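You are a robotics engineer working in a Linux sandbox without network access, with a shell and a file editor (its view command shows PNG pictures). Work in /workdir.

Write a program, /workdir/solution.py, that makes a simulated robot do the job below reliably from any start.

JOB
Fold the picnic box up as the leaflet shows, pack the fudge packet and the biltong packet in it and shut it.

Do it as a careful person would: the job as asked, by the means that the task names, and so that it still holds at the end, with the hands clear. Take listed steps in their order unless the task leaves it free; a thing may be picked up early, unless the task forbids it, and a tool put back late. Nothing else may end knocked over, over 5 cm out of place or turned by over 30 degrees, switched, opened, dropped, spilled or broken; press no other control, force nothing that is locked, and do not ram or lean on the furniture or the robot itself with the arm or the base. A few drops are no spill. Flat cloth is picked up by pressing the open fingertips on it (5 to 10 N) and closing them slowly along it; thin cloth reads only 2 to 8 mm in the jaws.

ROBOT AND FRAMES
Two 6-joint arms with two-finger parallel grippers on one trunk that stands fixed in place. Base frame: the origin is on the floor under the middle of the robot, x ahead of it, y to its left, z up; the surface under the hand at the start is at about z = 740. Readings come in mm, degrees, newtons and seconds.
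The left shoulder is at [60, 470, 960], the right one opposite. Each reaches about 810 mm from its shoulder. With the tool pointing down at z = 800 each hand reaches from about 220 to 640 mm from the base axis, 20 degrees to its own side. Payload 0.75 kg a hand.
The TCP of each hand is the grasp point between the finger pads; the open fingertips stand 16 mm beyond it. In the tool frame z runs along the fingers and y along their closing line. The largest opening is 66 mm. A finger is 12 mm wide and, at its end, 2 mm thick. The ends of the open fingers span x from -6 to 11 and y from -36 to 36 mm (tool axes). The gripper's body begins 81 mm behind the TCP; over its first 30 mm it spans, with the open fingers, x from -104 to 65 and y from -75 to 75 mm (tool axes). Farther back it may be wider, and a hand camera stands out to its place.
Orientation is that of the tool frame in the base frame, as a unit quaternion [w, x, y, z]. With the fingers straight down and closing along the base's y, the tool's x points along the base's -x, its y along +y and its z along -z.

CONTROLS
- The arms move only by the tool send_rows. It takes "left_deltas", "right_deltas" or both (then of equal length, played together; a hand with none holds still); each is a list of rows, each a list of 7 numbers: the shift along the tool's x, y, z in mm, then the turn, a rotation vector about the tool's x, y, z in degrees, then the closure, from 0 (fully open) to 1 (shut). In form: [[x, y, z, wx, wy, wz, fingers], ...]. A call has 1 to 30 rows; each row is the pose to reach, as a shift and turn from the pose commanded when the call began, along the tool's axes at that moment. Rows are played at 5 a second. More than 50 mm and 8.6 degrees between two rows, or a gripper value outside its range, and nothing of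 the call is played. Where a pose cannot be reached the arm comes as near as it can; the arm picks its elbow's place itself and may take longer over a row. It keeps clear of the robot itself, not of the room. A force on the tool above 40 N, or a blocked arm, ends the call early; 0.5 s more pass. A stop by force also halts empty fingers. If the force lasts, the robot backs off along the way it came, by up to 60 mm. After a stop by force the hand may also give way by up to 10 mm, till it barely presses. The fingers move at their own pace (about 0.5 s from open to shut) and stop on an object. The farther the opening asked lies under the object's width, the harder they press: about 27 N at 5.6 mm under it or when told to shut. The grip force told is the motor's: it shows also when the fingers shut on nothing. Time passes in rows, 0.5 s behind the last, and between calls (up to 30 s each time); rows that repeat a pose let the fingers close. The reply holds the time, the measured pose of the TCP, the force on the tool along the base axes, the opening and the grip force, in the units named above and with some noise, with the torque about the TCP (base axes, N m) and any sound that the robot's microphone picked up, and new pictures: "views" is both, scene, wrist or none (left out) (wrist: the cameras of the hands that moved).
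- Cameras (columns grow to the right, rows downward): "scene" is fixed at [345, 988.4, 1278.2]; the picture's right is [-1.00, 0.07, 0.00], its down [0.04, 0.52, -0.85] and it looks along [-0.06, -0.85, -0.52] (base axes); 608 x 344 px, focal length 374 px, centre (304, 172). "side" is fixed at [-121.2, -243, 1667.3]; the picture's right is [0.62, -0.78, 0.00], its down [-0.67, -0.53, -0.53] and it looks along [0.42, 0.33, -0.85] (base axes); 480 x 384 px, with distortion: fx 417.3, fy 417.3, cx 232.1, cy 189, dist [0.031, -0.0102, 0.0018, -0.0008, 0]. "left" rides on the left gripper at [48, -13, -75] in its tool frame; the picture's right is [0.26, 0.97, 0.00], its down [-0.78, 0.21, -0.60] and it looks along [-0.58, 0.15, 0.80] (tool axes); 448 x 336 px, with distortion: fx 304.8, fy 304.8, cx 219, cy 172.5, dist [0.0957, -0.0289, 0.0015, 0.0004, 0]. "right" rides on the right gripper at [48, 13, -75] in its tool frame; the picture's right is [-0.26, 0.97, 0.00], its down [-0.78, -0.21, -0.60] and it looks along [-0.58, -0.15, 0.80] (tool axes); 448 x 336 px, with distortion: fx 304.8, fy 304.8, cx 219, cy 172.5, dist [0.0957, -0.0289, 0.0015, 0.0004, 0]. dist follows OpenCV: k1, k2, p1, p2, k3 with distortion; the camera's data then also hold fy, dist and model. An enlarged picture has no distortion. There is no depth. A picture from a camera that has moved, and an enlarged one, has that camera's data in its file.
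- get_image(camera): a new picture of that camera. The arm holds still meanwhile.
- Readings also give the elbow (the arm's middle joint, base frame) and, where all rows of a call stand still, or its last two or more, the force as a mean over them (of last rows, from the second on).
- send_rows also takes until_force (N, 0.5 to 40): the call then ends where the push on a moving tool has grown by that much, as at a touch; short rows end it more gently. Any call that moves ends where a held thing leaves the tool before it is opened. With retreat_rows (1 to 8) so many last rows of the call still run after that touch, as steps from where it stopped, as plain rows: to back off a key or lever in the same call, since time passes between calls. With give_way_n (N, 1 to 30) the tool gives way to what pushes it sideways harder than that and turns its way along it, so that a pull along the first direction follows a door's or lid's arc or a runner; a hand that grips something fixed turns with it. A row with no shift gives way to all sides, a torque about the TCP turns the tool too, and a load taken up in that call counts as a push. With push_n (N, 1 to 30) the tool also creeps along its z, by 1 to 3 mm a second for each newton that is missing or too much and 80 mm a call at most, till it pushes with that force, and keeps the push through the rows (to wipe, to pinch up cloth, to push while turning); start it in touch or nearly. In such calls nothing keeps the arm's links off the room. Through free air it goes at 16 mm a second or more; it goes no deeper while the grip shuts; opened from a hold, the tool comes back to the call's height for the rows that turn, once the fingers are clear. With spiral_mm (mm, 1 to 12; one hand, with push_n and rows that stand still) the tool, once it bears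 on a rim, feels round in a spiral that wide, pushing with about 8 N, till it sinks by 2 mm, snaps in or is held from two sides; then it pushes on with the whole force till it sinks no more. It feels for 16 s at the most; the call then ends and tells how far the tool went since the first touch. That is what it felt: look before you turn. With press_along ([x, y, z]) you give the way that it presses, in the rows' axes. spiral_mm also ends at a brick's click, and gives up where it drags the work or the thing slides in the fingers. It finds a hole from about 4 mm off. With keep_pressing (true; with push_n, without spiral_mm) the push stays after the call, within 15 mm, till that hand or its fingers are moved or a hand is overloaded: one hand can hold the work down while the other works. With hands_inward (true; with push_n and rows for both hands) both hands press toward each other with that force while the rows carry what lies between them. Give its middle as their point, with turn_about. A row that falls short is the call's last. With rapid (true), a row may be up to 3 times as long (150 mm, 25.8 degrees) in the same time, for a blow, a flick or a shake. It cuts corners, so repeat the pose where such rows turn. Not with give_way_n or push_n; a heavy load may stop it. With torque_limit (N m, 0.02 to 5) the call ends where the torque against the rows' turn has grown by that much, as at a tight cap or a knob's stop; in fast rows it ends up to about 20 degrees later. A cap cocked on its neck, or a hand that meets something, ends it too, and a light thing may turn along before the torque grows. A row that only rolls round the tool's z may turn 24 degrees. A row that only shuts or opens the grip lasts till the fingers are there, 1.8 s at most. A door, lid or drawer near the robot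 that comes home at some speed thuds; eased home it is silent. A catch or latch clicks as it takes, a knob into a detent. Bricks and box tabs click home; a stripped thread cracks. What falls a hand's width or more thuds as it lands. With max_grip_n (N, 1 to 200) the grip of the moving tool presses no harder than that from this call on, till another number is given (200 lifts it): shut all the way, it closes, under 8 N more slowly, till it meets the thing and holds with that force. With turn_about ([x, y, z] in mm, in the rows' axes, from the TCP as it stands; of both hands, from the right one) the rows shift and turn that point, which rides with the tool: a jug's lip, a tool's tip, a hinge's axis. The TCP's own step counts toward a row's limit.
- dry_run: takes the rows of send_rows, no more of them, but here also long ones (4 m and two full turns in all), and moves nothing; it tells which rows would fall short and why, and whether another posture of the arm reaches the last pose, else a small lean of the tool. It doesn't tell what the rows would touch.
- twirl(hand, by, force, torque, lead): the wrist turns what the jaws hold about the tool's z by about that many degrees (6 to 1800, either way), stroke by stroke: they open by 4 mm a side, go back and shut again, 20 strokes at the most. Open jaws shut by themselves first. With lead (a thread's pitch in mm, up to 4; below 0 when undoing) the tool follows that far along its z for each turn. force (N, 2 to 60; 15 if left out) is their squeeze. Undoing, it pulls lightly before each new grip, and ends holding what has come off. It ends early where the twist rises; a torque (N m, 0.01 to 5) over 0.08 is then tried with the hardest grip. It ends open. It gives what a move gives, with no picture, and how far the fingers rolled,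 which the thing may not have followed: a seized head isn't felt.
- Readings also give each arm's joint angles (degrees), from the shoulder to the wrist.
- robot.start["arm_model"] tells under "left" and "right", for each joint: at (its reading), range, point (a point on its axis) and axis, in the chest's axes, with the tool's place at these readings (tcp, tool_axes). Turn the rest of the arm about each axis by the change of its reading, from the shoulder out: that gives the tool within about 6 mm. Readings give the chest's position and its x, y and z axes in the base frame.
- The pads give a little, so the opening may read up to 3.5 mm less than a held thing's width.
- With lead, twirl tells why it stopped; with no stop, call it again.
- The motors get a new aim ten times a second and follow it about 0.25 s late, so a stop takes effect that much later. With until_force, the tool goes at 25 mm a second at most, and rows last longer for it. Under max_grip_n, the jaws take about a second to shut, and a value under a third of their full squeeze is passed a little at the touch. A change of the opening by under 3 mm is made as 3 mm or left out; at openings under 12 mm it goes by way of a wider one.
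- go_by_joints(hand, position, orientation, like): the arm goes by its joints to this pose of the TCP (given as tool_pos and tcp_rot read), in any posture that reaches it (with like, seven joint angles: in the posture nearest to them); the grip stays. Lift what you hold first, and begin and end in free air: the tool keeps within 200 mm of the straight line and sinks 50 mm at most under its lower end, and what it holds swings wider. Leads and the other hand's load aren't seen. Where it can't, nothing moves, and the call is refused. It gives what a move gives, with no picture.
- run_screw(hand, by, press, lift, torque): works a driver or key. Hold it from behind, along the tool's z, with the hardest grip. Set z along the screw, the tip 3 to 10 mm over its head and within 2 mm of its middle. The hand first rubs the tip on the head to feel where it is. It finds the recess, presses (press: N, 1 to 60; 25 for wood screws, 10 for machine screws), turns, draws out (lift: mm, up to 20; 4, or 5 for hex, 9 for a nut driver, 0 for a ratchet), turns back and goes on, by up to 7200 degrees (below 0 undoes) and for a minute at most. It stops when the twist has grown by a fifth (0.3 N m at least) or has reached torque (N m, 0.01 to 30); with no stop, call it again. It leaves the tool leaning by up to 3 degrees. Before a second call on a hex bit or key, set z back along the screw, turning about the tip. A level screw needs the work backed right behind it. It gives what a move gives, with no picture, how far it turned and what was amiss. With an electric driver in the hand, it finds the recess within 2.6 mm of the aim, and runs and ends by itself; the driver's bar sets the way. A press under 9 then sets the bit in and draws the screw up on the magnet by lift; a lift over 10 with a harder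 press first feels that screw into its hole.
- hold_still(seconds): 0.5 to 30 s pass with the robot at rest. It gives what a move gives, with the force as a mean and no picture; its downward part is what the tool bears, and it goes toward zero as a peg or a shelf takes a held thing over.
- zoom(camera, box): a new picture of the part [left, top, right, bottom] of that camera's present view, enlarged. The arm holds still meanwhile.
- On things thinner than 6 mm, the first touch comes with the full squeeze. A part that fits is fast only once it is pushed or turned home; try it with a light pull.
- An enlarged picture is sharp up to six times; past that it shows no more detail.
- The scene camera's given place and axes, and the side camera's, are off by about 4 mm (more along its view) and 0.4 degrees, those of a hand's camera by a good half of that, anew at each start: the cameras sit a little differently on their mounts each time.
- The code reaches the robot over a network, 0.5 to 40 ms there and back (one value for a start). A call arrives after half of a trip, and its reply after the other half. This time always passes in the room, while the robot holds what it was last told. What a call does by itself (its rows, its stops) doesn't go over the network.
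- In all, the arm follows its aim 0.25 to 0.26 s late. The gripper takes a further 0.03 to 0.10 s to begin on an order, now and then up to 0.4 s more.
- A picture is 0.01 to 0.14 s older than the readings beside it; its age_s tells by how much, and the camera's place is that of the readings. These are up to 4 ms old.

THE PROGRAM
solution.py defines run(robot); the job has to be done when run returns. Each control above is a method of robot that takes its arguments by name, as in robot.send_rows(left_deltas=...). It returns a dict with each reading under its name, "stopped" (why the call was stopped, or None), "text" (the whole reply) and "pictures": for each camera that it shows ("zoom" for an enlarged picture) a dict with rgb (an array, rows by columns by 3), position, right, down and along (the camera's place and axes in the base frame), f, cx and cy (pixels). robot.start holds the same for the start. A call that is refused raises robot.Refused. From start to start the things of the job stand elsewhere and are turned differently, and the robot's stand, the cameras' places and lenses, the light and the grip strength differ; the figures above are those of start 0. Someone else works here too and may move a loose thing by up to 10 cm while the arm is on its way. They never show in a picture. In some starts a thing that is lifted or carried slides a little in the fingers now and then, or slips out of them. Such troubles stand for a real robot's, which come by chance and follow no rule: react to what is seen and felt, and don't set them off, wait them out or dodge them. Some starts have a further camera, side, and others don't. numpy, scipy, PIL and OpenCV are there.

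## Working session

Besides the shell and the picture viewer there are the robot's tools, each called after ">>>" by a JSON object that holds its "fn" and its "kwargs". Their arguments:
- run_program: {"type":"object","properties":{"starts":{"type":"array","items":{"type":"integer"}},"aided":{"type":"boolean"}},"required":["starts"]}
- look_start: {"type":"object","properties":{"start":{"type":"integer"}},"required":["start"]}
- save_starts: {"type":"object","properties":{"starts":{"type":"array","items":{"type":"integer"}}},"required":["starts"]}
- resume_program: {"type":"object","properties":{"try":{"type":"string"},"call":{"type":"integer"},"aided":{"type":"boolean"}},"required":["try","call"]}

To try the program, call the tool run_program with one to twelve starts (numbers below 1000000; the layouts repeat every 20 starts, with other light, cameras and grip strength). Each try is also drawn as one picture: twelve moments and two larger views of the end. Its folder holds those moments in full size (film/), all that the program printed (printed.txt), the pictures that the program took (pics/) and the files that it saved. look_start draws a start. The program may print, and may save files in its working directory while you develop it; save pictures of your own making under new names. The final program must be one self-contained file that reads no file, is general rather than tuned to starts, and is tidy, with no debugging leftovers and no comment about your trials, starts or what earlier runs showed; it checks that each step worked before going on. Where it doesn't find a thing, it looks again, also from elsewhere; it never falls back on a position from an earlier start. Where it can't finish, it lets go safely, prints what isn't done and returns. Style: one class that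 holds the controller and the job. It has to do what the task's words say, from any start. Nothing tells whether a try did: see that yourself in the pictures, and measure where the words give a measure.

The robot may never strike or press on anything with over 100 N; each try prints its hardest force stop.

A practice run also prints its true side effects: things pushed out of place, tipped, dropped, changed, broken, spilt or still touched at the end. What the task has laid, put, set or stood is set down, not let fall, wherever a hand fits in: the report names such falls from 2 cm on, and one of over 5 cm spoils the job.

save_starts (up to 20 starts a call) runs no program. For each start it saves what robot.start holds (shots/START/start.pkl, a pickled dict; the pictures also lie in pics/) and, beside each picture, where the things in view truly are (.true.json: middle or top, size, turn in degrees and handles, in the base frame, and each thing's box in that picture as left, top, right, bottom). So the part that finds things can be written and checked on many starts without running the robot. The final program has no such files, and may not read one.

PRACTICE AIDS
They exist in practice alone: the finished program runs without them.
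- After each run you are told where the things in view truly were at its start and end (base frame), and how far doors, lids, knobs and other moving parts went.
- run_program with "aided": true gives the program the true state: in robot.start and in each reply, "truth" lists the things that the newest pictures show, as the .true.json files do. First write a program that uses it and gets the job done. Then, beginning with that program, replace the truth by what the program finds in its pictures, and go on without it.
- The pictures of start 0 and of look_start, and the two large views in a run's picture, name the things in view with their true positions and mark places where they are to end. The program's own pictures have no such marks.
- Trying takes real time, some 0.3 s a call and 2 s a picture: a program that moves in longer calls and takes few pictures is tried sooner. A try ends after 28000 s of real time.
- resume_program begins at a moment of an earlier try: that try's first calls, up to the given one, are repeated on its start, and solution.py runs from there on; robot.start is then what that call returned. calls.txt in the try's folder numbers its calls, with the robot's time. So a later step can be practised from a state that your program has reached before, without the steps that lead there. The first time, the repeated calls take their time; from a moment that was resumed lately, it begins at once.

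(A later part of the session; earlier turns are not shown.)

```bash
cd /workdir; cat dev/prim.py dev/st1.py dev/e23.py dev/e16.py
```

```text
def upright(n,sign=1):
    # tool pointing down, +y finger (sign 1) on the side n
    z=A(0,0,-1); y=n*sign; return np.c_[np.cross(y,z),y,z]
def lean(n,a): return rv(np.cross(n,A(0,0,1))*a)   # turns n upward by a
def pinch(T,a,hp,n,Ln,sign,top,rest=0,grip=8,lk=None,N=22,steps=None):
    c=T.c; e=6.5; gap=min(66,Ln*math.cos(math.radians(rest))+e+9); foot=hp-n*e; foot[2]=742.8; R0=upright(n,sign); r0=-math.degrees(math.asin(2.8/gap))
    tip=lambda g:TIP(-sign*g/2)
    T.go(a,a.joint(foot+A(0,0,45),lean(n,r0)@R0,1-gap/66,tip(gap)))
    T.go(a,a.line([(foot+A(0,0,6),)],tip(gap),10)); T.settle(a)
    T.go(a,a.line([(foot,),(None,None,None,(0,0,-N))],tip(gap),3))
    h=Ln*math.sin(math.radians(rest)); g=e+Ln*math.cos(math.radians(rest))
    P=a.line([(foot,None,1)],tip(g)); T.go(a,P*7,max_grip_n=grip); lk and lk('shut')
    for goal in steps or [top]:
        P=[]
        while rest<goal-1e-6:
            rest=min(goal,rest+3); b=math.radians(rest); x,z=e+Ln*math.cos(b),Ln*math.sin(b)-2.8; g=math.sqrt(x*x+z*z-h*h)
            Rn=lean(n,math.degrees(math.atan2(z,x)-math.atan2(h,g)))@R0; q=a.ik(foot-Rn@tip(g),Rn); P.append((q,1,a.F,a.bend(q,a.F,tip(g))))
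        T.go(a,P); lk and lk(goal)
    g=c.r[a.h+'_finger_gap']; g1=min(66,g+5)
    T.go(a,a.line([(foot,None,1-g1/66)],tip(g1))*2,max_grip_n=200); T.go(a,a.line([(foot,None,None,Z3),(foot+A(0,0,8),)],tip(g1),dF=9))
    T.go(a,a.line([(foot+A(0,0,45),lean(n,8)@R0)],tip(g1),15,5))
def arcp(hp,n,a,r,H=0,V=0):
    b=math.radians(a); return (hp+n*(r*math.cos(b)+1.4*math.sin(b))+A(0,0,r*math.sin(b)-1.4*math.cos(b)),None,None,-H*n+A(0,0,V))
def sd(a): return math.sin(math.radians(a))
def cd(a): return math.cos(math.radians(a))
class X:
    def __init__(s,c,cal):
        s.c=c; s.T=Two(c,cal); s.L,s.R=s.T.L,s.T.R; s.S=Scene(c,s.T)
    def W(s,*p): return s.S.W(*p)
    def look(s,tag,at=(0,0,40),w=400,cam='scene'): s.S.look(tag,cam,at,w); s.S.upd()
    def ang(s,n): return s.c.truth[n]['now']
    def go(s,a,wps,pt=Z3,mm=25,deg=6,dF=5,**kw): return s.T.go(a,a.line(wps,pt,mm,deg,dF),**kw)
    def hop(s,a,p,R,g,pt,z=830):
        p0,R0=a.goal(); p0=p0+R0@pt
        if p0[2]<z-3: s.go(a,[(A(p0[0],p0[1],z),None,None,Z3)],pt,dF=99)
        s.T.go(a,a.joint(A(p[0],p[1],max(z,p[2])),R,g,pt))
        if p[2]<z: s.go(a,[(p,)],pt,20)
    def hold(s,a,u,v,R,N=25,z=830,F=Z3):
        t=TIP(); s.hop(a,s.W(u,v,14),s.S.Q@R,1,t,z); s.go(a,[(s.W(u,v,2.8),),(None,None,None,F+A(0,0,-N))],t,5)
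    def free(s,a,z=830):
        t=TIP(); s.go(a,[(None,None,None,Z3)],t,dF=10); p,R=a.goal(); p=p+R@t; s.go(a,[(A(p[0],p[1],z),)],t)
    def aside(s,a):
        k=1 if a.h=='left' else -1; s.free(a); R=a.goal()[1]; s.T.go(a,a.joint(A(350,s.S.B[1]+k*210,850),Rx(-k*20)@DOWN,None,TIP()))
    def track(s,a,pts,R,side):
        # pts: (point, gap, force[, R]) for the finger on that side of the hand
        out=[]
        for p,g,F,*r in pts:
            R=r[0] if r else R; t=TIP(side*g/2); q=a.ik(p-R@t,R); F=A(*F); out.append((q,1-g/66,F,a.bend(q,F,t)))
        return out
    def off(s,a,o,n): return (a.at(o)-a.goal()[0]-a.goal()[1]@o)@n
    def wait(s,t): s.c.note(s.c.robot.hold_still(seconds=t))
    def side(s,k,presses=((145,10),)):
        name='right side' if k>0 else 'left side'; L,R=s.L,s.R; Q=s.S.Q; n=Q@A(k,0,0)
        s.hold(R,-60*k,0,Rx(35)@DOWN if k>0 else Rz(-15)@Rx(42)@Rz(15)@DOWN,F=3*n); hp=lambda:s.W(86.5*k,42,1.4); P=lambda b,r:arcp(hp(),n,b,r)[0]; N=lambda b:-n*sd(b)+A(0,0,cd(b))
        r,o,Rh=s.lift(L,P,n,53.2,-k,lambda:s.ang(name),G=58 if k>0 else 66,roll=4 if k>0 else 2); s.stroke(L,P,n,53.2,o,r,60)
        s.T.go(L,s.track(L,[(P(b,r),g,-H*n) for g,b,r,H in ((50,72,45,5),(42,85,42,4),(34,100,42,4),(26,112,42,4))],Rh,-k))
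        for top,t in presses:
            s.T.go(L,s.track(L,[(P(b,43),22 if b<130 else 14,F*N(b)) for b,F in ((112,4),(122,4.5),(133,5),(139,6),(145,7),(150,11),(153,13)) if b<=top],Rh,-k))
            if t: s.wait(t)
            s.look(f'over {top} {t}',(60*k,0,40),300)
            s.T.go(L,s.track(L,[(P(b,43),g,F*N(b)) for b,g,F in ((135,22,3),(120,26,1),(105,34,0),(90,42,0),(75,50,0),(65,58,0))],Rh,-k))
        s.go(L,[(P(65,43)+A(0,0,40),)],o); s.aside(L); s.free(R); s.look('rest',(60*k,0,40),300)
    def ear(s,a,ku,kv,tilt=20):
        name=f"{'right' if ku>0 else 'left'} {'back' if kv>0 else 'front'} ear"; Q=s.S.Q; sign=-ku*kv
        R=Q@Rx(-kv*tilt)@upright(A(ku,0,0),sign); R0=Q@Rx(-kv*tilt)@Ry(5*ku)@upright(A(ku,0,0),sign); P=lambda u,v,z:s.W(u*ku,v*kv,z); o=TIP(sign*22.5)
        s.hop(a,P(116,124,62),R0,1-45/66,o)
        s.go(a,[(P(116,124,15),),(P(88,126,15),),(P(75,122,15),),(P(64,113,16),),(P(57,100,18),R),(P(55,84,22),)],o,9)
        s.T.go(a,s.track(a,[(P(55,84,22),g,Z3) for g in (34,23,13,13)],R,sign)+s.track(a,[(P(u,v,24),g,Z3) for u,v,g in ((45,92,13),(48,100,13),(50,104,26),(51,105,40),(52,105,54),(52,105,66),(52,103,66),(51,97,66),(49,88,66),(48,78,66),(48,66,66),(50,54,66))],R,-sign))
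        s.T.go(a,[(a.ik(P(87,54,24)-R@TIP(),R),g,Z3,np.zeros(6)) for g in (.2,.4,.6,.8,1,1,1)]); s.wait(2); s.look('flat',(70*ku,90*kv,30),260); print('   gap',s.c.r[a.h+'_finger_gap'],s.c.r[a.h+'_grasp_force'])
        s.T.go(a,a.stay(.6)+a.stay(.3)); s.go(a,[(P(87,54,90),)],TIP(),16); s.look(name)
    def ears(s):
        L,R=s.L,s.R
        s.hold(R,0,-20,Rx(32)@DOWN,20); s.ear(L,1,1); s.ear(L,-1,1); s.aside(L); s.aside(R)
        s.hold(L,0,20,Rx(-32)@DOWN,20); s.ear(R,1,-1,32); s.ear(R,-1,-1,20); s.aside(R); s.free(L)
    def stroke(s,a,P,n,Ln,o,r,top,H=6):
        Z=A(0,0,1); e=P(r,Ln); h=min(e[2]-740,9); z=e[2]-740-h; out=P(0,Ln+8)
        s.go(a,[(out+Z*(z+3),),(out+Z*z,None,None,(0,0,-3 if z<.5 else 0))],o,5)
        V=7 if z<.5 else 1; s.go(a,[(e-Z*h,None,None,-H*n*.5-V*Z),(None,None,None,-H*n-V*Z),(None,None,None,-H*n)],o,3,dF=3)
        s.go(a,[(P(b,Ln)-Z*h,None,None,-H*n) for b in np.linspace(r+3,top,int((top-r)/6)+1)],o)
        print(f'   stroke from {r} to {top}: off {s.off(a,o,n):.1f} gf {s.c.r[a.h+"_grasp_force"]} tip',s.S.inv(a.at(o)))
    def lift(s,a,P,n,Ln,sign,rest,G=50,roll=5,H=6,top=40,need=6,pre=np.eye(3)):
        o=TIP(sign*G/2); R=pre@lean(n,-roll)@upright(n,sign); Z=A(0,0,1)
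        s.hop(a,P(0,Ln+8)+Z*9,R,1-G/66,o)
        for k in range(6):
            r=rest()
            if r>=need: return r,o,R
            s.stroke(a,P,n,Ln,o,r,top,H)
            s.go(a,[(P(top*.6,Ln),None,None,-2*n),(P(top*.3,Ln+4),None,None,Z3),(P(0,Ln+10)+Z*10,)],o,8,dF=3); s.look('lift',s.S.inv(P(0,0)),260)
        raise RuntimeError('no lift')
    def precrease(s,held=False):
        L,R=s.L,s.R; Q=s.S.Q; n=Q@A(0,-1,0); Z=A(0,0,1)
        if not held: s.hold(L,0,-103,Rx(-45)@DOWN)
        P=lambda b,r:arcp(s.W(0,-144.5,1.4)+6.8*(n*cd(b/2)+Z*sd(b/2)),n,b,r)[0]
        r0=s.lift(R,P,n,51.2,-1,lambda:s.ang('wall top')+s.ang('inner wall'),top=48,need=6,H=7,roll=15)[0]
        U=lean(n,-40)@upright(n,-1); G=24; o=TIP(-G/2); h=P(r0,51.2)[2]-740; r1=51.2-.8*h
        s.go(R,[(P(0,66)+Z*12,U,1-G/66),(P(0,62)+Z*3,),(P(0,60)+Z,None,None,(0,0,-2))],o,8)
        s.go(R,[(P(0,r1)+Z,None,None,-4*n-Z)]+[(P(b,r),None,None,-3*n) for b,r in ((6,r1-1),(14,min(r1-2,44)),(24,41),(36,40),(50,40),(65,40),(80,40),(95,40))],o,8,dF=2)
        s.T.go(R,s.track(R,[(P(b,38),g,3*(-n*sd(b)+Z*cd(b))) for b,g in ((105,18),(115,12),(125,6),(135,0),(143,0),(150,0))],U,-1)); o=TIP(); s.wait(3); s.look('pre',(0,-120,30),300)
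        s.go(R,[(P(130,42),None,None,Z3),(P(95,45),),(P(70,60),),(P(70,60)+Z*30,)],o,15,dF=9); s.free(L); s.look('pre2',(0,-120,30),300)
    def front(s):
        L,R=s.L,s.R; Q=s.S.Q; n=Q@A(0,-1,0); Z=A(0,0,1); h0=s.W(0,-91.5,1.4); U=upright(n,-1); o=TIP(-33)
        s.hold(L,0,10,Rx(-35)@DOWN)
        P=lambda b,r:arcp(h0,n,b,r)[0]
        s.hop(R,P(0,85)+Z*70,lean(n,-45)@U,0,o); s.go(R,[(P(0,85)+Z*20,),(P(0,70)+Z*5,),(P(0,64)+Z*1.5,None,None,(0,0,-3))],o,8); s.look('ready',(0,-120,30),300)
        s.go(R,[(P(0,55)+Z*1.5,None,None,-4*n-Z)]+[(P(b,r),None,None,-4*n) for b,r in ((8,52),(16,50),(25,47),(35,45))],o,4); s.look('35',(0,-120,30),300)
        s.go(R,[(P(b,44),None,None,-3.5*n) for b in (45,55,65,75,86)],o,6); s.look('86',(0,-90,30),300)
        D=lambda v,z:h0-n*v+Z*z; pts=[]
        for zo,vi,zi in ((42,46,82),(38,45,73),(35,43,65),(32,39,56),(30,35,48),(28,31,41),(28,27,36),(28,22,32),(28,17,29.5),(28,12,28)):
            vo=-3.5; pts.append((D(vo,zo),math.hypot(vi-vo,zi-zo),-4*n-Z*(zi<66)*3,lean(n,-math.degrees(math.atan2(zi-zo,vi-vo)))@U))
        for k in (0,5):
            s.T.go(R,s.track(R,pts[k:k+5],None,-1)); s.look('down',(0,-90,30),300); s.tips(R)
        s.go(R,[(D(3.4,20),U,None,-4*n)],TIP(),4); r=s.T.go(R,R.stay(1)*4); print(r['text']); s.look('pinch',(0,-90,30),300); s.tips(R)
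        s.T.go(R,R.stay(.6)*2); s.go(R,[(None,None,None,Z3),(D(3.4,90),)],TIP()); s.look('front',(0,-90,30),300)
    def tips(s,a): s.S.tips(a)
    def drag(s,x,y,yaw,grips,N=12):
        t=TIP(); T=s.T; hands=[a for a,*_ in grips]; z=A(0,0,-N)
        for a,u,v,R in grips: s.hop(a,s.W(u,v,14),R,1,t)
        T.settle(*hands); T.run(**{a.h[0].upper():a.line([(s.W(u,v,2.8),),(None,None,None,z)],t,5) for a,u,v,R in grips})
        loc=[s.S.inv(a.at(t)) for a in hands]; B1,Q1=A(x,y,740),Rz(yaw); mu=.3
        for it in range(5):
            now=[a.at(t) for a in hands]; end=[B1+Q1@p for p in loc]; err=max(np.linalg.norm((a-b)[:2]) for a,b in zip(now,end)); print('   drag',it,err,now)
            if err<3.5: break
            d0=now[0]-now[1]; d1=end[0]-end[1]; turn=math.degrees(math.atan2(d0[0]*d1[1]-d0[1]*d1[0],d0[:2]@d1[:2])); n=math.ceil(err/12)+1; P={}
            for a,p in zip(hands,now):
                m0,m1=sum(now)/2,sum(end)/2; way=[m0+(m1-m0)*f+Rz(turn*f)@(p-m0) for f in np.linspace(0,1,n+1)]; R=a.goal()[1]; P[a.h[0].upper()]=[]
                for p0,p1 in zip(way,way[1:]):
                    d=(p1-p0)*A(1,1,0); p1=A(p1[0],p1[1],742.8); P[a.h[0].upper()]+=s.track(a,[(p1,0,z+d/np.linalg.norm(d)*min(1,np.linalg.norm(d)*n/err*1.5)*mu*N)],R,1)
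            T.run(**P); mu+=.08
        T.run(**{a.h[0].upper():s.track(a,[(A(*a.at(t)[:2],h),0,F) for h,F in ((742.8,z),(742.8,z/2),(744,Z3),(755,Z3),(785,Z3),(815,Z3))],a.goal()[1],1) for a in hands}); s.look('dragged',(0,50,0),700)
    def limit(s,a,R,g,pt,y,z=740):
        # nearest x that the point can take
        p0,R0=s.c.cmd[a.h]; lo,hi=170,290
        while hi-lo>2:
            x=(lo+hi)/2; rows=[[float(v) for v in (*(R0.T@(A(*P)-R@pt-p0)),*lg(R0.T@R),g)] for P in ((330,y,860),(330,y,z),(x,y,z))]
            r=s.c.note(s.c.robot.dry_run(**{a.h+'_deltas':rows}))
            if any('short' in k for k in r): lo=x
            else: hi=x
        return hi
    def side2(s,k,top=145,t=10):
        name='right side' if k>0 else 'left side'; L,R=s.L,s.R; Q=s.S.Q; n=Q@A(k,0,0); Z=A(0,0,1)
        s.hold(R,-60*k,0,Rx(35)@DOWN if k>0 else Rz(-15)@Rx(42)@Rz(15)@DOWN,F=3*n); hp=lambda:s.W(86.5*k,15,1.4); P=lambda b,r:arcp(hp(),n,b,r)[0]; N=lambda b:-n*sd(b)+A(0,0,cd(b))
        o=A(8,0,16); Rh=Q@Rz(180)@DOWN
        s.hop(L,P(0,61)+Z*9,Rh,1,o)
        for i in range(4):
            r=s.ang(name)
            if r>6: break
            s.stroke(L,P,n,53.2,o,r,40); s.look('up',(86*k,15,20),200)
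            s.go(L,[(P(24,53),None,None,-2*n),(P(12,57),None,None,Z3),(P(0,63)+Z*10,)],o,8,dF=3); s.look('lift',(86*k,15,20),200)
        else: raise RuntimeError('no lift')
        s.stroke(L,P,n,53.2,o,r,60); s.look('60',(86*k,15,20),200)
        s.go(L,[(P(b,r),None,None,-H*n) for b,r,H in ((72,45,5),(85,42,4),(100,42,4))]+[(P(b,43),None,None,F*N(b)) for b,F in ((112,4),(122,4.5),(133,5),(139,6),(145,7))],o)
        s.wait(t); s.look(f'over {top} {t}',(60*k,0,40),300)
        s.go(L,[(P(b,43),None,None,F*N(b)) for b,F in ((135,3),(120,1),(105,0),(90,0),(75,0),(65,0))]+[(P(65,43)+Z*40,)],o); s.aside(L); s.free(R); s.look('rest',(60*k,0,40),300)
    def front2(s,held=False,F=5,dv=0,dz=0,fine=True):
        L,R=s.L,s.R; Q=s.S.Q; n=Q@A(0,-1,0); Z=A(0,0,1); U=upright(n,-1); lk=lambda t:s.look(t,(0,-100,40),300)
        if not held: s.hold(L,0,10,Rx(-35)@DOWN)
        P=lambda b,r:arcp(s.W(0,-91.5,1.4),n,b,r)[0]
        r0=s.lift(R,P,n,111,-1,lambda:s.ang('front wall')+(s.ang('wall top')+s.ang('inner wall'))/2,top=42,need=5,H=6,roll=15)[0]
        h0=s.W(0,-91.5+dv,1.4+dz); P=lambda b,r:arcp(h0,n,b,r)[0]; V=lambda a:lean(n,-a)@U; o=TIP(-25); e=P(r0,111)[2]-740; r1=111-.5*(e-3)
        s.go(R,[(P(0,121)+Z*3,V(28)),(P(0,r1)+Z*2,None,None,-2.5*n)],o,6)
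        s.go(R,[(P(b,r),V(a),None,-2*n) for b,r,a in ((8,r1-4,30),(18,r1-8,35),(30,92,40),(45,88,45),(60,86,45),(72,86,45))],o,14); lk('72')
        s.go(R,[(P(50,95),None,None,Z3),(P(30,110),),(P(18,135),None,1)],o,20); lk('rest'); r0=s.ang('front wall')
        fl=lambda b:P(b,111)-(n*cd(59)+Z*sd(59))*28 if b<59 else P(b,83+(b-59)*.3)
        s.go(R,[(fl(r0)+n*10,),(fl(r0),None,None,-2*n)],TIP(2),10)
        s.T.go(R,s.track(R,[(fl(b),float(np.clip((b-45)*1.4,0,50)),-2*n) for b in np.linspace(r0+5,88,9)],V(45),1)); lk('up')
        D=lambda v,z:h0-n*v+Z*z; pts=[]
        for vo,zo,vi,zi,H,V in ((-32,58,3,93,3,0),(-26,57,9,92,4,1),(-19,55,16,89,3,1),(-12,51,24,84,2,1),(-9,47,30,78,1,1),(-7,42,35,70,1,2),(-6,38,38,62,1,2),(-5,36,40,55,1,3),(-4,33,40,47,1,F),(-3,31,38,39,2,F),(-2,29,34,33,2,3),(-2,27,28,27,3,2),(-2,24,21,24,3,0),(-2,22,15,22,3,0)):
            pts.append((D(vo,zo),math.hypot(vi-vo,zi-zo),-H*n-Z*V,lean(n,-math.degrees(math.atan2(zi-zo,vi-vo)))@U))
        for i,j in ((0,5),(5,8),(8,11),(11,14)):
            s.T.go(R,s.track(R,pts[i:j],None,-1)); lk('down'); fine and s.tips(R)
        s.go(R,[(D(3.4,14),U,1-22/66,-2*n),(D(3.4,9),)],TIP(),4); lk('low'); r=s.T.go(R,R.stay(1)*4); print(r['text'][-300:]); lk('pinch'); s.tips(R)
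        s.T.go(R,R.stay(.6)*2); s.go(R,[(None,None,None,Z3),(D(3.4,90),)],TIP()); lk('front')
    def nudge(s,a,k,v=30):
        n=s.S.Q@A(k,0,0); sg=1; R=s.S.Q@Rx(-15)@upright(A(1,0,0),sg); o=TIP(sg*k*20)
        s.hop(a,s.W(108*k,v,42),R,1-40/66,o); s.go(a,[(s.W(87*k,v,42),)],o,5); s.go(a,[(s.W(98*k,v,45),),(s.W(98*k,v,90),)],o,15); s.look('nudge')
def main(c,robot):
    x=X(c,CALS[12]); x.aside(x.L); x.hold(x.R,0,-20,Rx(32)@DOWN,20); x.nudge(x.L,1,50); x.nudge(x.L,-1,50); x.aside(x.L); x.aside(x.R); x.front2(); x.aside(x.R); x.free(x.L); x.look('end')
def main(c,robot):
    x=X(c,CALS[12]); L,R=x.L,x.R
    x.drag(372,95,3,[(L,0,120,Rx(-15)@DOWN),(R,0,-125,Rx(25)@DOWN)]); x.aside(L)
    x.side(1); x.side(-1); x.ears()
```

```bash
cd /workdir; cat dev/lib.py dev/kin.py dev/vis.py; cat dev/mk dev/rs dev/loc dev/show dev/an.py dev/states.py dev/sw.sh dev/e24.py
```

```text
import numpy as np, pickle, math
from scipy.spatial.transform import Rotation as Rot
np.set_printoptions(precision=1,suppress=True,linewidth=200)
H=('left','right')
def q2R(q): return Rot.from_quat([q[1],q[2],q[3],q[0]]).as_matrix()
def R2q(R):
    q=Rot.from_matrix(R).as_quat(); return [float(q[3]),float(q[0]),float(q[1]),float(q[2])]
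def rv(v): return Rot.from_rotvec(np.radians(np.asarray(v,float))).as_matrix()
def lg(R): return np.degrees(Rot.from_matrix(R).as_rotvec())
def Rx(a): return rv([a,0,0])
def Ry(a): return rv([0,a,0])
def Rz(a): return rv([0,0,a])
DOWN=np.diag([-1.,1,-1])
def A(*a): return np.array(a,float)
class Ctl:
    def __init__(s,robot):
        s.robot=robot; s.r=robot.start; s.log=[]; RS=globals().get('RESUME'); s.RS=RS; s.two=None
        if RS and 'left_tool_pos' not in s.r: s.r=RS['r']
        s.cams=RS['cams'] if RS else {n:dict(p,shape=p['rgb'].shape) for n,p in robot.start['pictures'].items()}
        s.cmd={h:s.meas(h) for h in H}
        s.g={h:float(np.clip(1-s.r[h+'_finger_gap']/66,0,1)) for h in H}
        for h in H:
            if s.r[h+'_grasp_force']>5: s.g[h]=1.0
        s.truth={}; s.call0=0
        if RS:
            s.cmd={h:(np.array(p),np.array(R)) for h,(p,R) in RS['cmd'].items()}; s.truth=RS['truth']; s.g=RS['g'] or s.g; s.call0=RS['call']
        s.note(robot.start); s.log[0].update(call0=s.call0,cams=s.cams)
        if RS: s.log[0].update(s.r,cmd=dict(s.cmd),two=RS['two'],g=dict(s.g),truth=[dict(t,name=k) for k,t in s.truth.items()])
    def note(s,r):
        if 'left_tool_pos' in r: s.r=r
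        for t in r.get('truth',[]) or []: s.truth[t['name'].replace('picnic box ','')]=dict(t,t=r.get('time'))
        s.log.append(dict(r,wall=__import__("time").time()))
        return r
    def save(s): pickle.dump(s.log,open('log.pkl','wb'))
    def meas(s,h): return np.array(s.r[h+'_tool_pos'],float),q2R(s.r[h+'_tcp_rot'])
    def force(s,h): return np.array(s.r[h+'_force'],float)
    def play(s,paths,**kw):
        n=max(len(p) for p in paths.values())
        paths={h:list(p)+[p[-1]]*(n-len(p)) for h,p in paths.items()}
        views=kw.pop('views',None); fine={h:[] for h in paths}
        for i in range(n):
            prev={h:(p[i-1][:2] if i else s.cmd[h]) for h,p in paths.items()}
            m=max(max(1,math.ceil(np.linalg.norm(p[i][0]-prev[h][0])/47),math.ceil(np.linalg.norm(lg(prev[h][1].T@p[i][1]))/8.2)) for h,p in paths.items())
            for h,p in paths.items():
                (p0,R0),(p1,R1,g)=prev[h],p[i]; fine[h]+=[(p0+(p1-p0)*j/m,R0@rv(lg(R0.T@R1)*j/m),g) for j in range(1,m+1)]
        paths=fine; n=len(next(iter(fine.values())))
        for k in range(0,n,30):
            args={}
            for h,p in paths.items():
                p0,R0=s.cmd[h]
                args[h+'_deltas']=[[float(x) for x in (*(R0.T@(q-p0)),*lg(R0.T@R),g)] for q,R,g in p[k:k+30]]
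            if views and k+30>=n: args['views']=views
            r=s.note(s.robot.send_rows(**args,**kw))
            for h,p in paths.items():
                q,R,g=p[k:k+30][-1]; s.cmd[h]=(q,R); s.g[h]=g
            s.log[-1].update(cmd=dict(s.cmd),hands=list(paths),g=dict(s.g),two=s.two.state() if s.two else None)
            if r['stopped']:
                print('STOPPED',r['stopped'])
                for h in paths: s.cmd[h]=s.meas(h)
                break
        return r
    def line(s,h,wps,mm=30,deg=6,hold=0):
        p0,R0=s.cmd[h]; g=s.g[h]; out=[]
        for w in wps:
            p,R,g1=(list(w)+[None,None])[:3]
            p=p0 if p is None else np.asarray(p,float); R=R0 if R is None else R
            g1=g if g1 is None else g1
            d=lg(R0.T@R)
            n=max(1,math.ceil(np.linalg.norm(p-p0)/mm),math.ceil(np.linalg.norm(d)/deg))
            out+=[(p0+(p-p0)*i/n,R0@rv(d*i/n),g1) for i in range(1,n+1)]
            p0,R0,g=p,R,g1
        return out+[out[-1]]*hold
    def go(s,h,p=None,R=None,g=None,mm=30,deg=6,hold=0,**kw):
        return s.play({h:s.line(h,[(p,R,g)],mm,deg,hold)},**kw)
    def both(s,l,r,mm=30,deg=6,hold=0,**kw):
        return s.play({'left':s.line('left',[l],mm,deg,hold),'right':s.line('right',[r],mm,deg,hold)},**kw)
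    def st(s,h,tag=''):
        p,R=s.meas(h); c,C=s.cmd[h]
        print(f"{tag} t={s.r['time']:.1f} {h} p={p} cmd-p={c-p} rot={lg(C@R.T)} F={s.force(h)} gap={s.r[h+'_finger_gap']} gf={s.r[h+'_grasp_force']}")
    def pic(s,cam):
        r=s.note(s.robot.get_image(camera=cam)); return r['pictures'][cam]
    def zoom(s,cam,box):
        r=s.note(s.robot.zoom(camera=cam,box=[float(b) for b in box])); return r['pictures']['zoom']
    def zoom_at(s,cam,P,width):
        c=s.cams[cam] if cam in('scene','side') else s.pic(cam)
        d=np.asarray(P,float)-c['position']; z=d@c['along']
        u=c['cx']+c['f']*(d@c['right'])/z; v=c['cy']+c['f']*(d@c['down'])/z
        hh,ww=(c['shape'] if 'shape' in c else c['rgb'].shape)[:2]; w=width/2*c['f']/z; h=w*hh/ww
        return s.zoom(cam,[max(0,u-w),max(0,v-h),min(ww,u+w),min(hh,v+h)])
    def angles(s):
        return {k:t['now'] for k,t in s.truth.items() if 'now' in t and t['t']==s.log[-1].get('time')}
SH={'left':A(60,470,960),'right':A(60,-470,960)}
SG={'left':A(-1,1,1,-1,1,-1),'right':A(1,1,1,1,1,1)}
UP=A(60,0,300); FORE=300.; HAND=200.
def joints_of(r,h): return np.array(r[h+'_joint angles'],float)[[0,1,3,4,5,6]]*SG[h]
def fk(h,q,full=False):
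    R1=Rz(q[0]); R2=R1@Ry(q[1]); e=SH[h]+R2@UP
    R3=R2@Ry(q[2]); w=e+R3@A(0,0,FORE)
    R4=R3@Rz(q[3]); R5=R4@Ry(q[4]); R6=R5@Rz(q[5])
    p=w+R6@A(0,0,HAND)
    if not full: return p,R6
    ax=[A(0,0,1),R1[:,1],R1[:,1],R3[:,2],R4[:,1],R5[:,2]]; pt=[SH[h],SH[h],e,w,w,w]
    J=np.array([np.r_[np.cross(a,p-o),a] for a,o in zip(ax,pt)]).T
    return p,R6,J,e,w
def ik(h,p,R):
    w=p-R[:,2]*HAND-SH[h]
    q0=math.degrees(math.atan2(w[1],w[0])); r=math.hypot(w[0],w[1]); d=math.hypot(r,w[2]); L=math.hypot(60,300)
    cb=(d*d-L*L-FORE*FORE)/(2*L*FORE)
    if abs(cb)>1: return None
    b=math.acos(cb); a=math.atan2(r,w[2])-math.atan2(FORE*math.sin(b),L+FORE*math.cos(b))
    off=math.atan2(60,300); q1=math.degrees(a-off); q2=math.degrees(b+off)
    M=(Rz(q0)@Ry(q1+q2)).T@R
    q4=math.degrees(math.acos(np.clip(M[2,2],-1,1)))
    q3=math.degrees(math.atan2(M[1,2],M[0,2])); q5=math.degrees(math.atan2(M[2,1],-M[2,0]))
    return A(q0,q1,q2,q3,q4,q5)
LIM=np.array([[-175,175],[-104,70],[2,178],[-175,175],[-105,126],[-175,175]],float)
def qcmd(c,h): return ik(h,*c.cmd[h])
def jpath(c,h,qs,g=None,mm=35,deg=7):
    q0=qcmd(c,h); out=[]; g=c.g[h] if g is None else g
    for q1 in qs:
        n=1
        while True:
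            P=[fk(h,q0+(q1-q0)*i/n) for i in range(n+1)]
            if all(np.linalg.norm(a[0]-b[0])<=mm and np.linalg.norm(lg(a[1].T@b[1]))<=deg for a,b in zip(P,P[1:])): break
            n+=1
        out+=[(p,R,g) for p,R in P[1:]]; q0=q1
    return out
import cv2
TH=2.8
def mir(P): return [(-u,v) for u,v in P][::-1]
def flipv(P): return [(u,-v) for u,v in P][::-1]
_side=[(86.5,-88.3),(139.7,-88.3),(139.7,88.3),(86.5,88.3)]
_ear=[(89.5,88.2),(137.7,88.2),(137.7,128),(127.7,147.5),(89.5,147.5)]
_wing=[(82.2,151),(90,152.5),(99.5,158.5),(109,169),(118,183),(126.7,200),(126.7,293),(82.2,310.5)]
PAN={ # parent, hinge point, hinge axis, outline (ccw)
 'base':(None,(0,0),(1,0),[(-86.5,-91.5),(86.5,-91.5),(86.5,91.7),(-86.5,91.7)]),
 'right side':('base',(86.5,0),(0,-1),_side),
 'left side':('base',(-86.5,0),(0,1),mir(_side)),
 'right back ear':('right side',(0,88.2),(1,0),_ear),
 'left back ear':('left side',(0,88.2),(1,0),mir(_ear)),
 'right front ear':('right side',(0,-88.2),(-1,0),flipv(_ear)),
 'left front ear':('left side',(0,-88.2),(-1,0),mir(flipv(_ear))),
 'front wall':('base',(0,-91.5),(-1,0),[(-88,-144.5),(88,-144.5),(88,-91.5),(-88,-91.5)]),
 'wall top':('front wall',(0,-144.5),(-1,0),[(-84,-151.3),(84,-151.3),(84,-144.5),(-84,-144.5)]),
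 'inner wall':('wall top',(0,-151.3),(-1,0),[(-81.5,-202.5),(-66,-202.5),(-63.5,-205.3),(-32.5,-205.3),(-30,-202.5),(30,-202.5),(32.5,-205.3),(63.5,-205.3),(66,-202.5),(81.5,-202.5),(83.7,-151.3),(-83.7,-151.3)]),
 'back wall':('base',(0,91.7),(1,0),[(-86.5,91.7),(86.5,91.7),(86.5,144.7),(-86.5,144.7)]),
 'lid':('back wall',(0,144.7),(1,0),[(-82.2,144.7),(82.2,144.7),(82.2,318.1),(-82.2,318.1)]),
 'right lid wing':('lid',(82.2,0),(0,-1),_wing),
 'left lid wing':('lid',(-82.2,0),(0,1),mir(_wing)),
 'lid flap':('lid',(0,318.1),(1,0),[(-77.5,318.1),(77.5,318.1),(65.7,361.5),(-65.7,361.5)]),
}
def poses(ang):
    T={}
    for n,(par,p,a,_) in PAN.items():
        if par is None: T[n]=(np.eye(3),A(0,0,TH/2)); continue
        R0,t0=T[par]; R=rv(A(*a,0)*ang.get(n,0.)); o=A(*p,0)
        T[n]=(R0@R,t0+R0@(o-R@o))
    return T
def project(cam,Pc):
    x=Pc[...,0]/Pc[...,2]; y=Pc[...,1]/Pc[...,2]
    if 'dist' in cam:
        k1,k2,p1,p2,k3=cam['dist']; r2=np.minimum(x*x+y*y,1.5); s=1+k1*r2+k2*r2*r2+k3*r2**3
        x,y=x*s+2*p1*x*y+p2*(r2+2*x*x),y*s+p1*(r2+2*y*y)+2*p2*x*y
    return np.stack([cam['cx']-.5+cam['f']*x,cam['cy']-.5+cam.get('fy',cam['f'])*y],-1)
def camRt(cam):
    M=np.stack([cam['right'],cam['down'],cam['along']],1); U,_,V=np.linalg.svd(M)
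    return U@V,np.array(cam['position'],float)
def draw(cam,Rc,tc,ang,scale=2,img=None,col=(0,0,255)):
    if img is None: img=cv2.resize(cam['rgb'],None,fx=scale,fy=scale,interpolation=cv2.INTER_CUBIC)
    T=poses(ang)
    for n,(_,_,_,poly) in PAN.items():
        R,t=T[n]; P=np.c_[np.array(poly),np.full(len(poly),TH/2)]@R.T+t
        for a,b in zip(P,np.roll(P,-1,0)):
            Pc=(np.linspace(a,b,12)-tc)@Rc
            ok=(Pc[:,2]>10)&(np.hypot(Pc[:,0],Pc[:,1])<1.2*Pc[:,2])
            if ok.sum()>1: cv2.polylines(img,[((project(cam,Pc[ok])+.5)*scale*8-4).astype(np.int32)],False,col,1,cv2.LINE_AA,3)
    return img
def flat_samples(step=5):
    m=np.zeros((6200,3200),np.uint8); out=[]
    polys=[np.array(v[3],float) for v in PAN.values()]
    def inside(p): return any(cv2.pointPolygonTest(P.astype('f'),(float(p[0]),float(p[1])),False)>=0 for P in polys)
    for P in polys:
        for a,b in zip(P,np.roll(P,-1,0)):
            L=np.linalg.norm(b-a)
            if L<8: continue
            d=(b-a)/L; n=A(d[1],-d[0])
            for s in np.arange(3,L-2.9,step):
                p=a+d*s
                if not inside(p+n*1) and not inside(p+n*7): out.append(np.r_[p,d,n])
    return np.array(out)
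FS=flat_samples()
def fit_flat(cam,Rc,tc,sig_t=15.,sig_r=5.,verbose=False):
    rgb=cv2.GaussianBlur(cam['rgb'].astype('f'),(0,0),0.8)
    S=rgb.sum(2); F=(rgb[...,0]-rgb[...,1])/(S+40); hh,ww=S.shape
    R0,t0=Rc.copy(),tc.copy()
    P=np.c_[FS[:,:2],np.full(len(FS),TH)]; D=np.c_[FS[:,2:4],0*FS[:,0]]; N=np.c_[FS[:,4:6],0*FS[:,0]]
    for rng in (60,40,25,12,6,4,4):
        Pp=P.copy(); vis=((tc-P)*N).sum(1)>0; Pp[vis,2]=TH/2
        Pc=(Pp-tc)@Rc; ok=(Pc[:,2]>20)&(np.hypot(Pc[:,0],Pc[:,1])<1.0*Pc[:,2])
        Pp,Pc=Pp[ok],Pc[ok]; x=project(cam,Pc); d=project(cam,Pc+D[ok]@Rc)-x; d/=np.linalg.norm(d,axis=1)[:,None]
        n=np.c_[d[:,1],-d[:,0]]; n*=np.sign(((project(cam,Pc+N[ok]@Rc)-x)*n).sum(1))[:,None]
        s=np.arange(-rng-6,rng+6.1,.5); X=(x[:,None]+s[None,:,None]*n[:,None]).astype('f')
        f=cv2.remap(F,X[...,0],X[...,1],cv2.INTER_LINEAR,borderValue=np.nan); br=cv2.remap(S,X[...,0],X[...,1],cv2.INTER_LINEAR,borderValue=0)
        g=f[:,9:-15]-f[:,15:-9]; wide=f[:,:-24]-f[:,24:]
        good=(br[:,:-24]>130)&(br[:,24:]>100)&(wide>0.05)&(f[:,:-24]<0.16)
        g=np.where(good&np.isfinite(g),g,0); k=(g*np.exp(-(s[12:-12]/rng/1.5)**2)).argmax(1); i=np.arange(len(k))
        sel=g[i,k]>0.02; e=s[12:-12][k]
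        if sel.sum()<8: return Rc,tc,0,9,None
        Pp,n,tgt=Pp[sel],n[sel],(x+e[:,None]*n)[sel]
        for it in range(6):
            res=lambda R,t:((project(cam,(Pp-t)@R)-tgt)*n).sum(1)
            r=res(Rc,tc); J=np.stack([(res(Rc,tc+e*.01)-r)/.01 for e in np.eye(3)]+[(res(rv(e*.01)@Rc,tc)-r)/.01 for e in np.eye(3)],1)
            sc=max(0.7,rng/4/(1+it*.5)); w=1/(1+(r/sc)**2)**2/sc**2*0.3
            pr=np.r_[tc-t0,lg(Rc@R0.T)]; Wp=np.diag([1/sig_t**2]*3+[1/sig_r**2]*3)
            Hs=J.T@(J*w[:,None])+Wp; dx=-np.linalg.solve(Hs,J.T@(w*r)+Wp@pr)
            tc=tc+dx[:3]; Rc=rv(dx[3:])@Rc
    inl=np.abs(r)<1.5
    return Rc,tc,int(inl.sum()),float(np.sqrt(np.mean(r[inl]**2))) if inl.any() else 9,(Pp[inl],n[inl],tgt[inl])
#!/bin/bash
cd /workdir; cat dev/lib.py dev/kin.py dev/vis.py "$@" dev/tail.py > solution.py; python3 -m py_compile solution.py; date
#!/usr/bin/env python3
# rs RUN CALL files... : build solution.py for a resume from that call
import sys,pickle,subprocess
run,call=sys.argv[1],int(sys.argv[2])
L=pickle.load(open(f'/workdir/runs/{run}/log.pkl','rb'))
off=L[0].get('call0',0); i=call-off
k=max(j for j in range(i+1) if 'cmd' in L[j])
truth={}
for r in L[:i+1]:
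    for t in r.get('truth',[]) or []: truth[t['name'].replace('picnic box ','')]=dict(t,t=r.get('time'))
cams={n:{k:(v.tolist() if hasattr(v,'tolist') else v) for k,v in p.items() if k!='rgb'}|{'shape':p['rgb'].shape if 'rgb' in p else p['shape']} for n,p in L[0]['cams'].items()} if 'cams' in L[0] else {n:{k:(v.tolist() if hasattr(v,'tolist') else v) for k,v in p.items() if k!='rgb'}|{'shape':p['rgb'].shape} for n,p in L[0]['pictures'].items()}
st={'call':call,'cmd':{h:[x.tolist() for x in v] for h,v in L[k]['cmd'].items()},'two':L[k].get('two'),'g':L[k].get('g'),'truth':truth,'cams':cams,
    'r':{a:b for a,b in L[k].items() if a not in('pictures','truth','cmd','text','two','cams','arm_model')}}
open('/workdir/dev/_st.py','w').write('RESUME='+repr(st).replace('array(','np.array(')+'\n')
subprocess.run(['/workdir/dev/mk','dev/_st.py',*sys.argv[3:]])
#!/usr/bin/env python3
# loc 'Sim args' files... : run main() on the local replica
import sys,time,traceback; sys.path.insert(0,'/workdir/dev')
from sim import *
exec(open("/workdir/dev/states.py").read())
for f in ('lib','kin','vis','arm'): exec(open(f'/workdir/dev/{f}.py').read())
t0=time.time(); rb=eval(f'Sim({sys.argv[1]})'); c=Ctl(rb); LOCAL=True; VIEW=dict(az=100,el=20)
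for k in range(20): CALS[k]={h:[0]*9 for h in H}
Ctl.zoom_at=lambda s,cam,P,w:(s.note(rb.get_image('x')),rb.snap(str(len(s.log)-1),at=P,width=w,**VIEW))
for f in sys.argv[2:]: exec(open(f).read())
try: main(c,rb)
except Exception: traceback.print_exc(limit=-3)
finally:
    print(f'{time.time()-t0:.1f}s real, {rb.d.time:.0f}s sim, peak {rb.peak:.0f}',{'|'.join(k):float(v) for k,v in rb.hits.items() if any(w in k[0]+k[1] for w in ('rail','mount','cam','wrist','fore','upper','shelf','leaflet')) or ('finger' in k[0] and 'finger' in k[1] and k[0][0]!=k[1][0]) or ('packet' in k[0]+k[1] and 'table' not in k)}); print('near',getattr(rb,'near',0)); rb.save()
#!/bin/bash
# show [cols] [scale] [first] : output and montage of the newest run
cd /workdir; rm -f dev/m.png; D=$(ls -d runs/* | tail -1); cat $D/out.txt; F=$(ls $D/pics/*.png | grep -v /000_ | tail -n +${3:-1}); [ -n "$F" ] && python3 dev/mont.py dev/m.png ${1:-3} ${2:-0.7} $F; date
import sys
for f in ('lib','kin','vis','arm'): exec(open(f'/workdir/dev/{f}.py').read())
run,h,side,i0,i1=sys.argv[1],sys.argv[2],int(sys.argv[3]),int(sys.argv[4]),int(sys.argv[5])
L=pickle.load(open(f'/workdir/runs/{run}/log.pkl','rb')); cal=A(*CALS[int(run.split('start')[1])][h]); c0=L[0].get('call0',0)
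for i,r in enumerate(L):
    for t in r.get('truth',[]) or []:
        if t['name']=='picnic box': B=A(*t['centre'][:2],740); Q=Rz(t['yaw'])
    if i0<=i+c0<=i1 and h+'_tool_pos' in r and 'two' in r and r['two']:
        q=ik(h,A(*r[h+'_tool_pos']),q2R(r[h+'_tcp_rot'])); p,R=fk(h,q+cal[:6]); g=r[h+'_finger_gap']; qg=A(*r['two'][h][0]); pg,Rg=fk(h,qg+cal[:6])
        print(i+c0,r['time'],'tip',Q.T@(p+cal[6:]+R@TIP(side*g/2)-B),'goal',Q.T@(pg+cal[6:]+Rg@TIP(side*g/2)-B),'ff',Q.T@A(*r['two'][h][4]),'F',Q.T@A(*r[h+'_force']),'gf',r[h+'_grasp_force'],'z',Q.T@R[:,2]*57.3,g)
EARS={'right side':86,'left side':86,'right back ear':95,'left back ear':95,'right front ear':95,'left front ear':95}
S1={'right side':86,'right back ear':-11,'right front ear':-11}
E79=dict(EARS,**{'right side':78,'left side':79})
E82=dict(EARS,**{'right side':84,'left side':84,'right front ear':80,'left front ear':80})
def FS0(side,ear,wt,iw=0): return dict(EARS,**{'right side':side,'left side':side,'right front ear':ear,'left front ear':ear,'wall top':wt,'inner wall':iw})
def FS1(side,ear): return dict(ang=FS0(side,ear,0),rest={'right side':side-3.2,'left side':side-3.2,'right front ear':ear-3,'left front ear':ear-3})
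def FS1(side,ear,sc=78.5): return dict(ang=FS0(side,ear,0),rest={'right side':sc,'left side':sc,'right front ear':ear-7,'left front ear':ear-7})
f(){ Q=1 KW="$2" dev/loc "12,box=(372,96,3),**FS1($1)$3" dev/prim.py dev/st1.py dev/e24.py 2>&1 | python3 -c "
import sys,re
T=sys.stdin.read(); L=[l for l in T.split('\n') if l.startswith('[') and re.search('down|low|pinch|front',l)]
g=lambda l,k:(re.search(k+r':(-?\d+)',l) or [0,'0'])[1]
print('$1 $2 $3',' | '.join('/'.join(g(l,k) for k in ('rs','rfe','fw','wt','iw')) for l in L),re.findall(r'peak.*',T))"; }
def main(c,robot):
    import os
    x=X(c,CALS[12]); L,R=x.L,x.R
    if globals().get('LOCAL'): VIEW.update(az=175,el=25); robot.snap=(lambda *a,**k:0) if os.environ.get('Q') else robot.snap
    x.aside(R); x.front2(fine=False,**eval(os.environ.get('KW','{}')))
```

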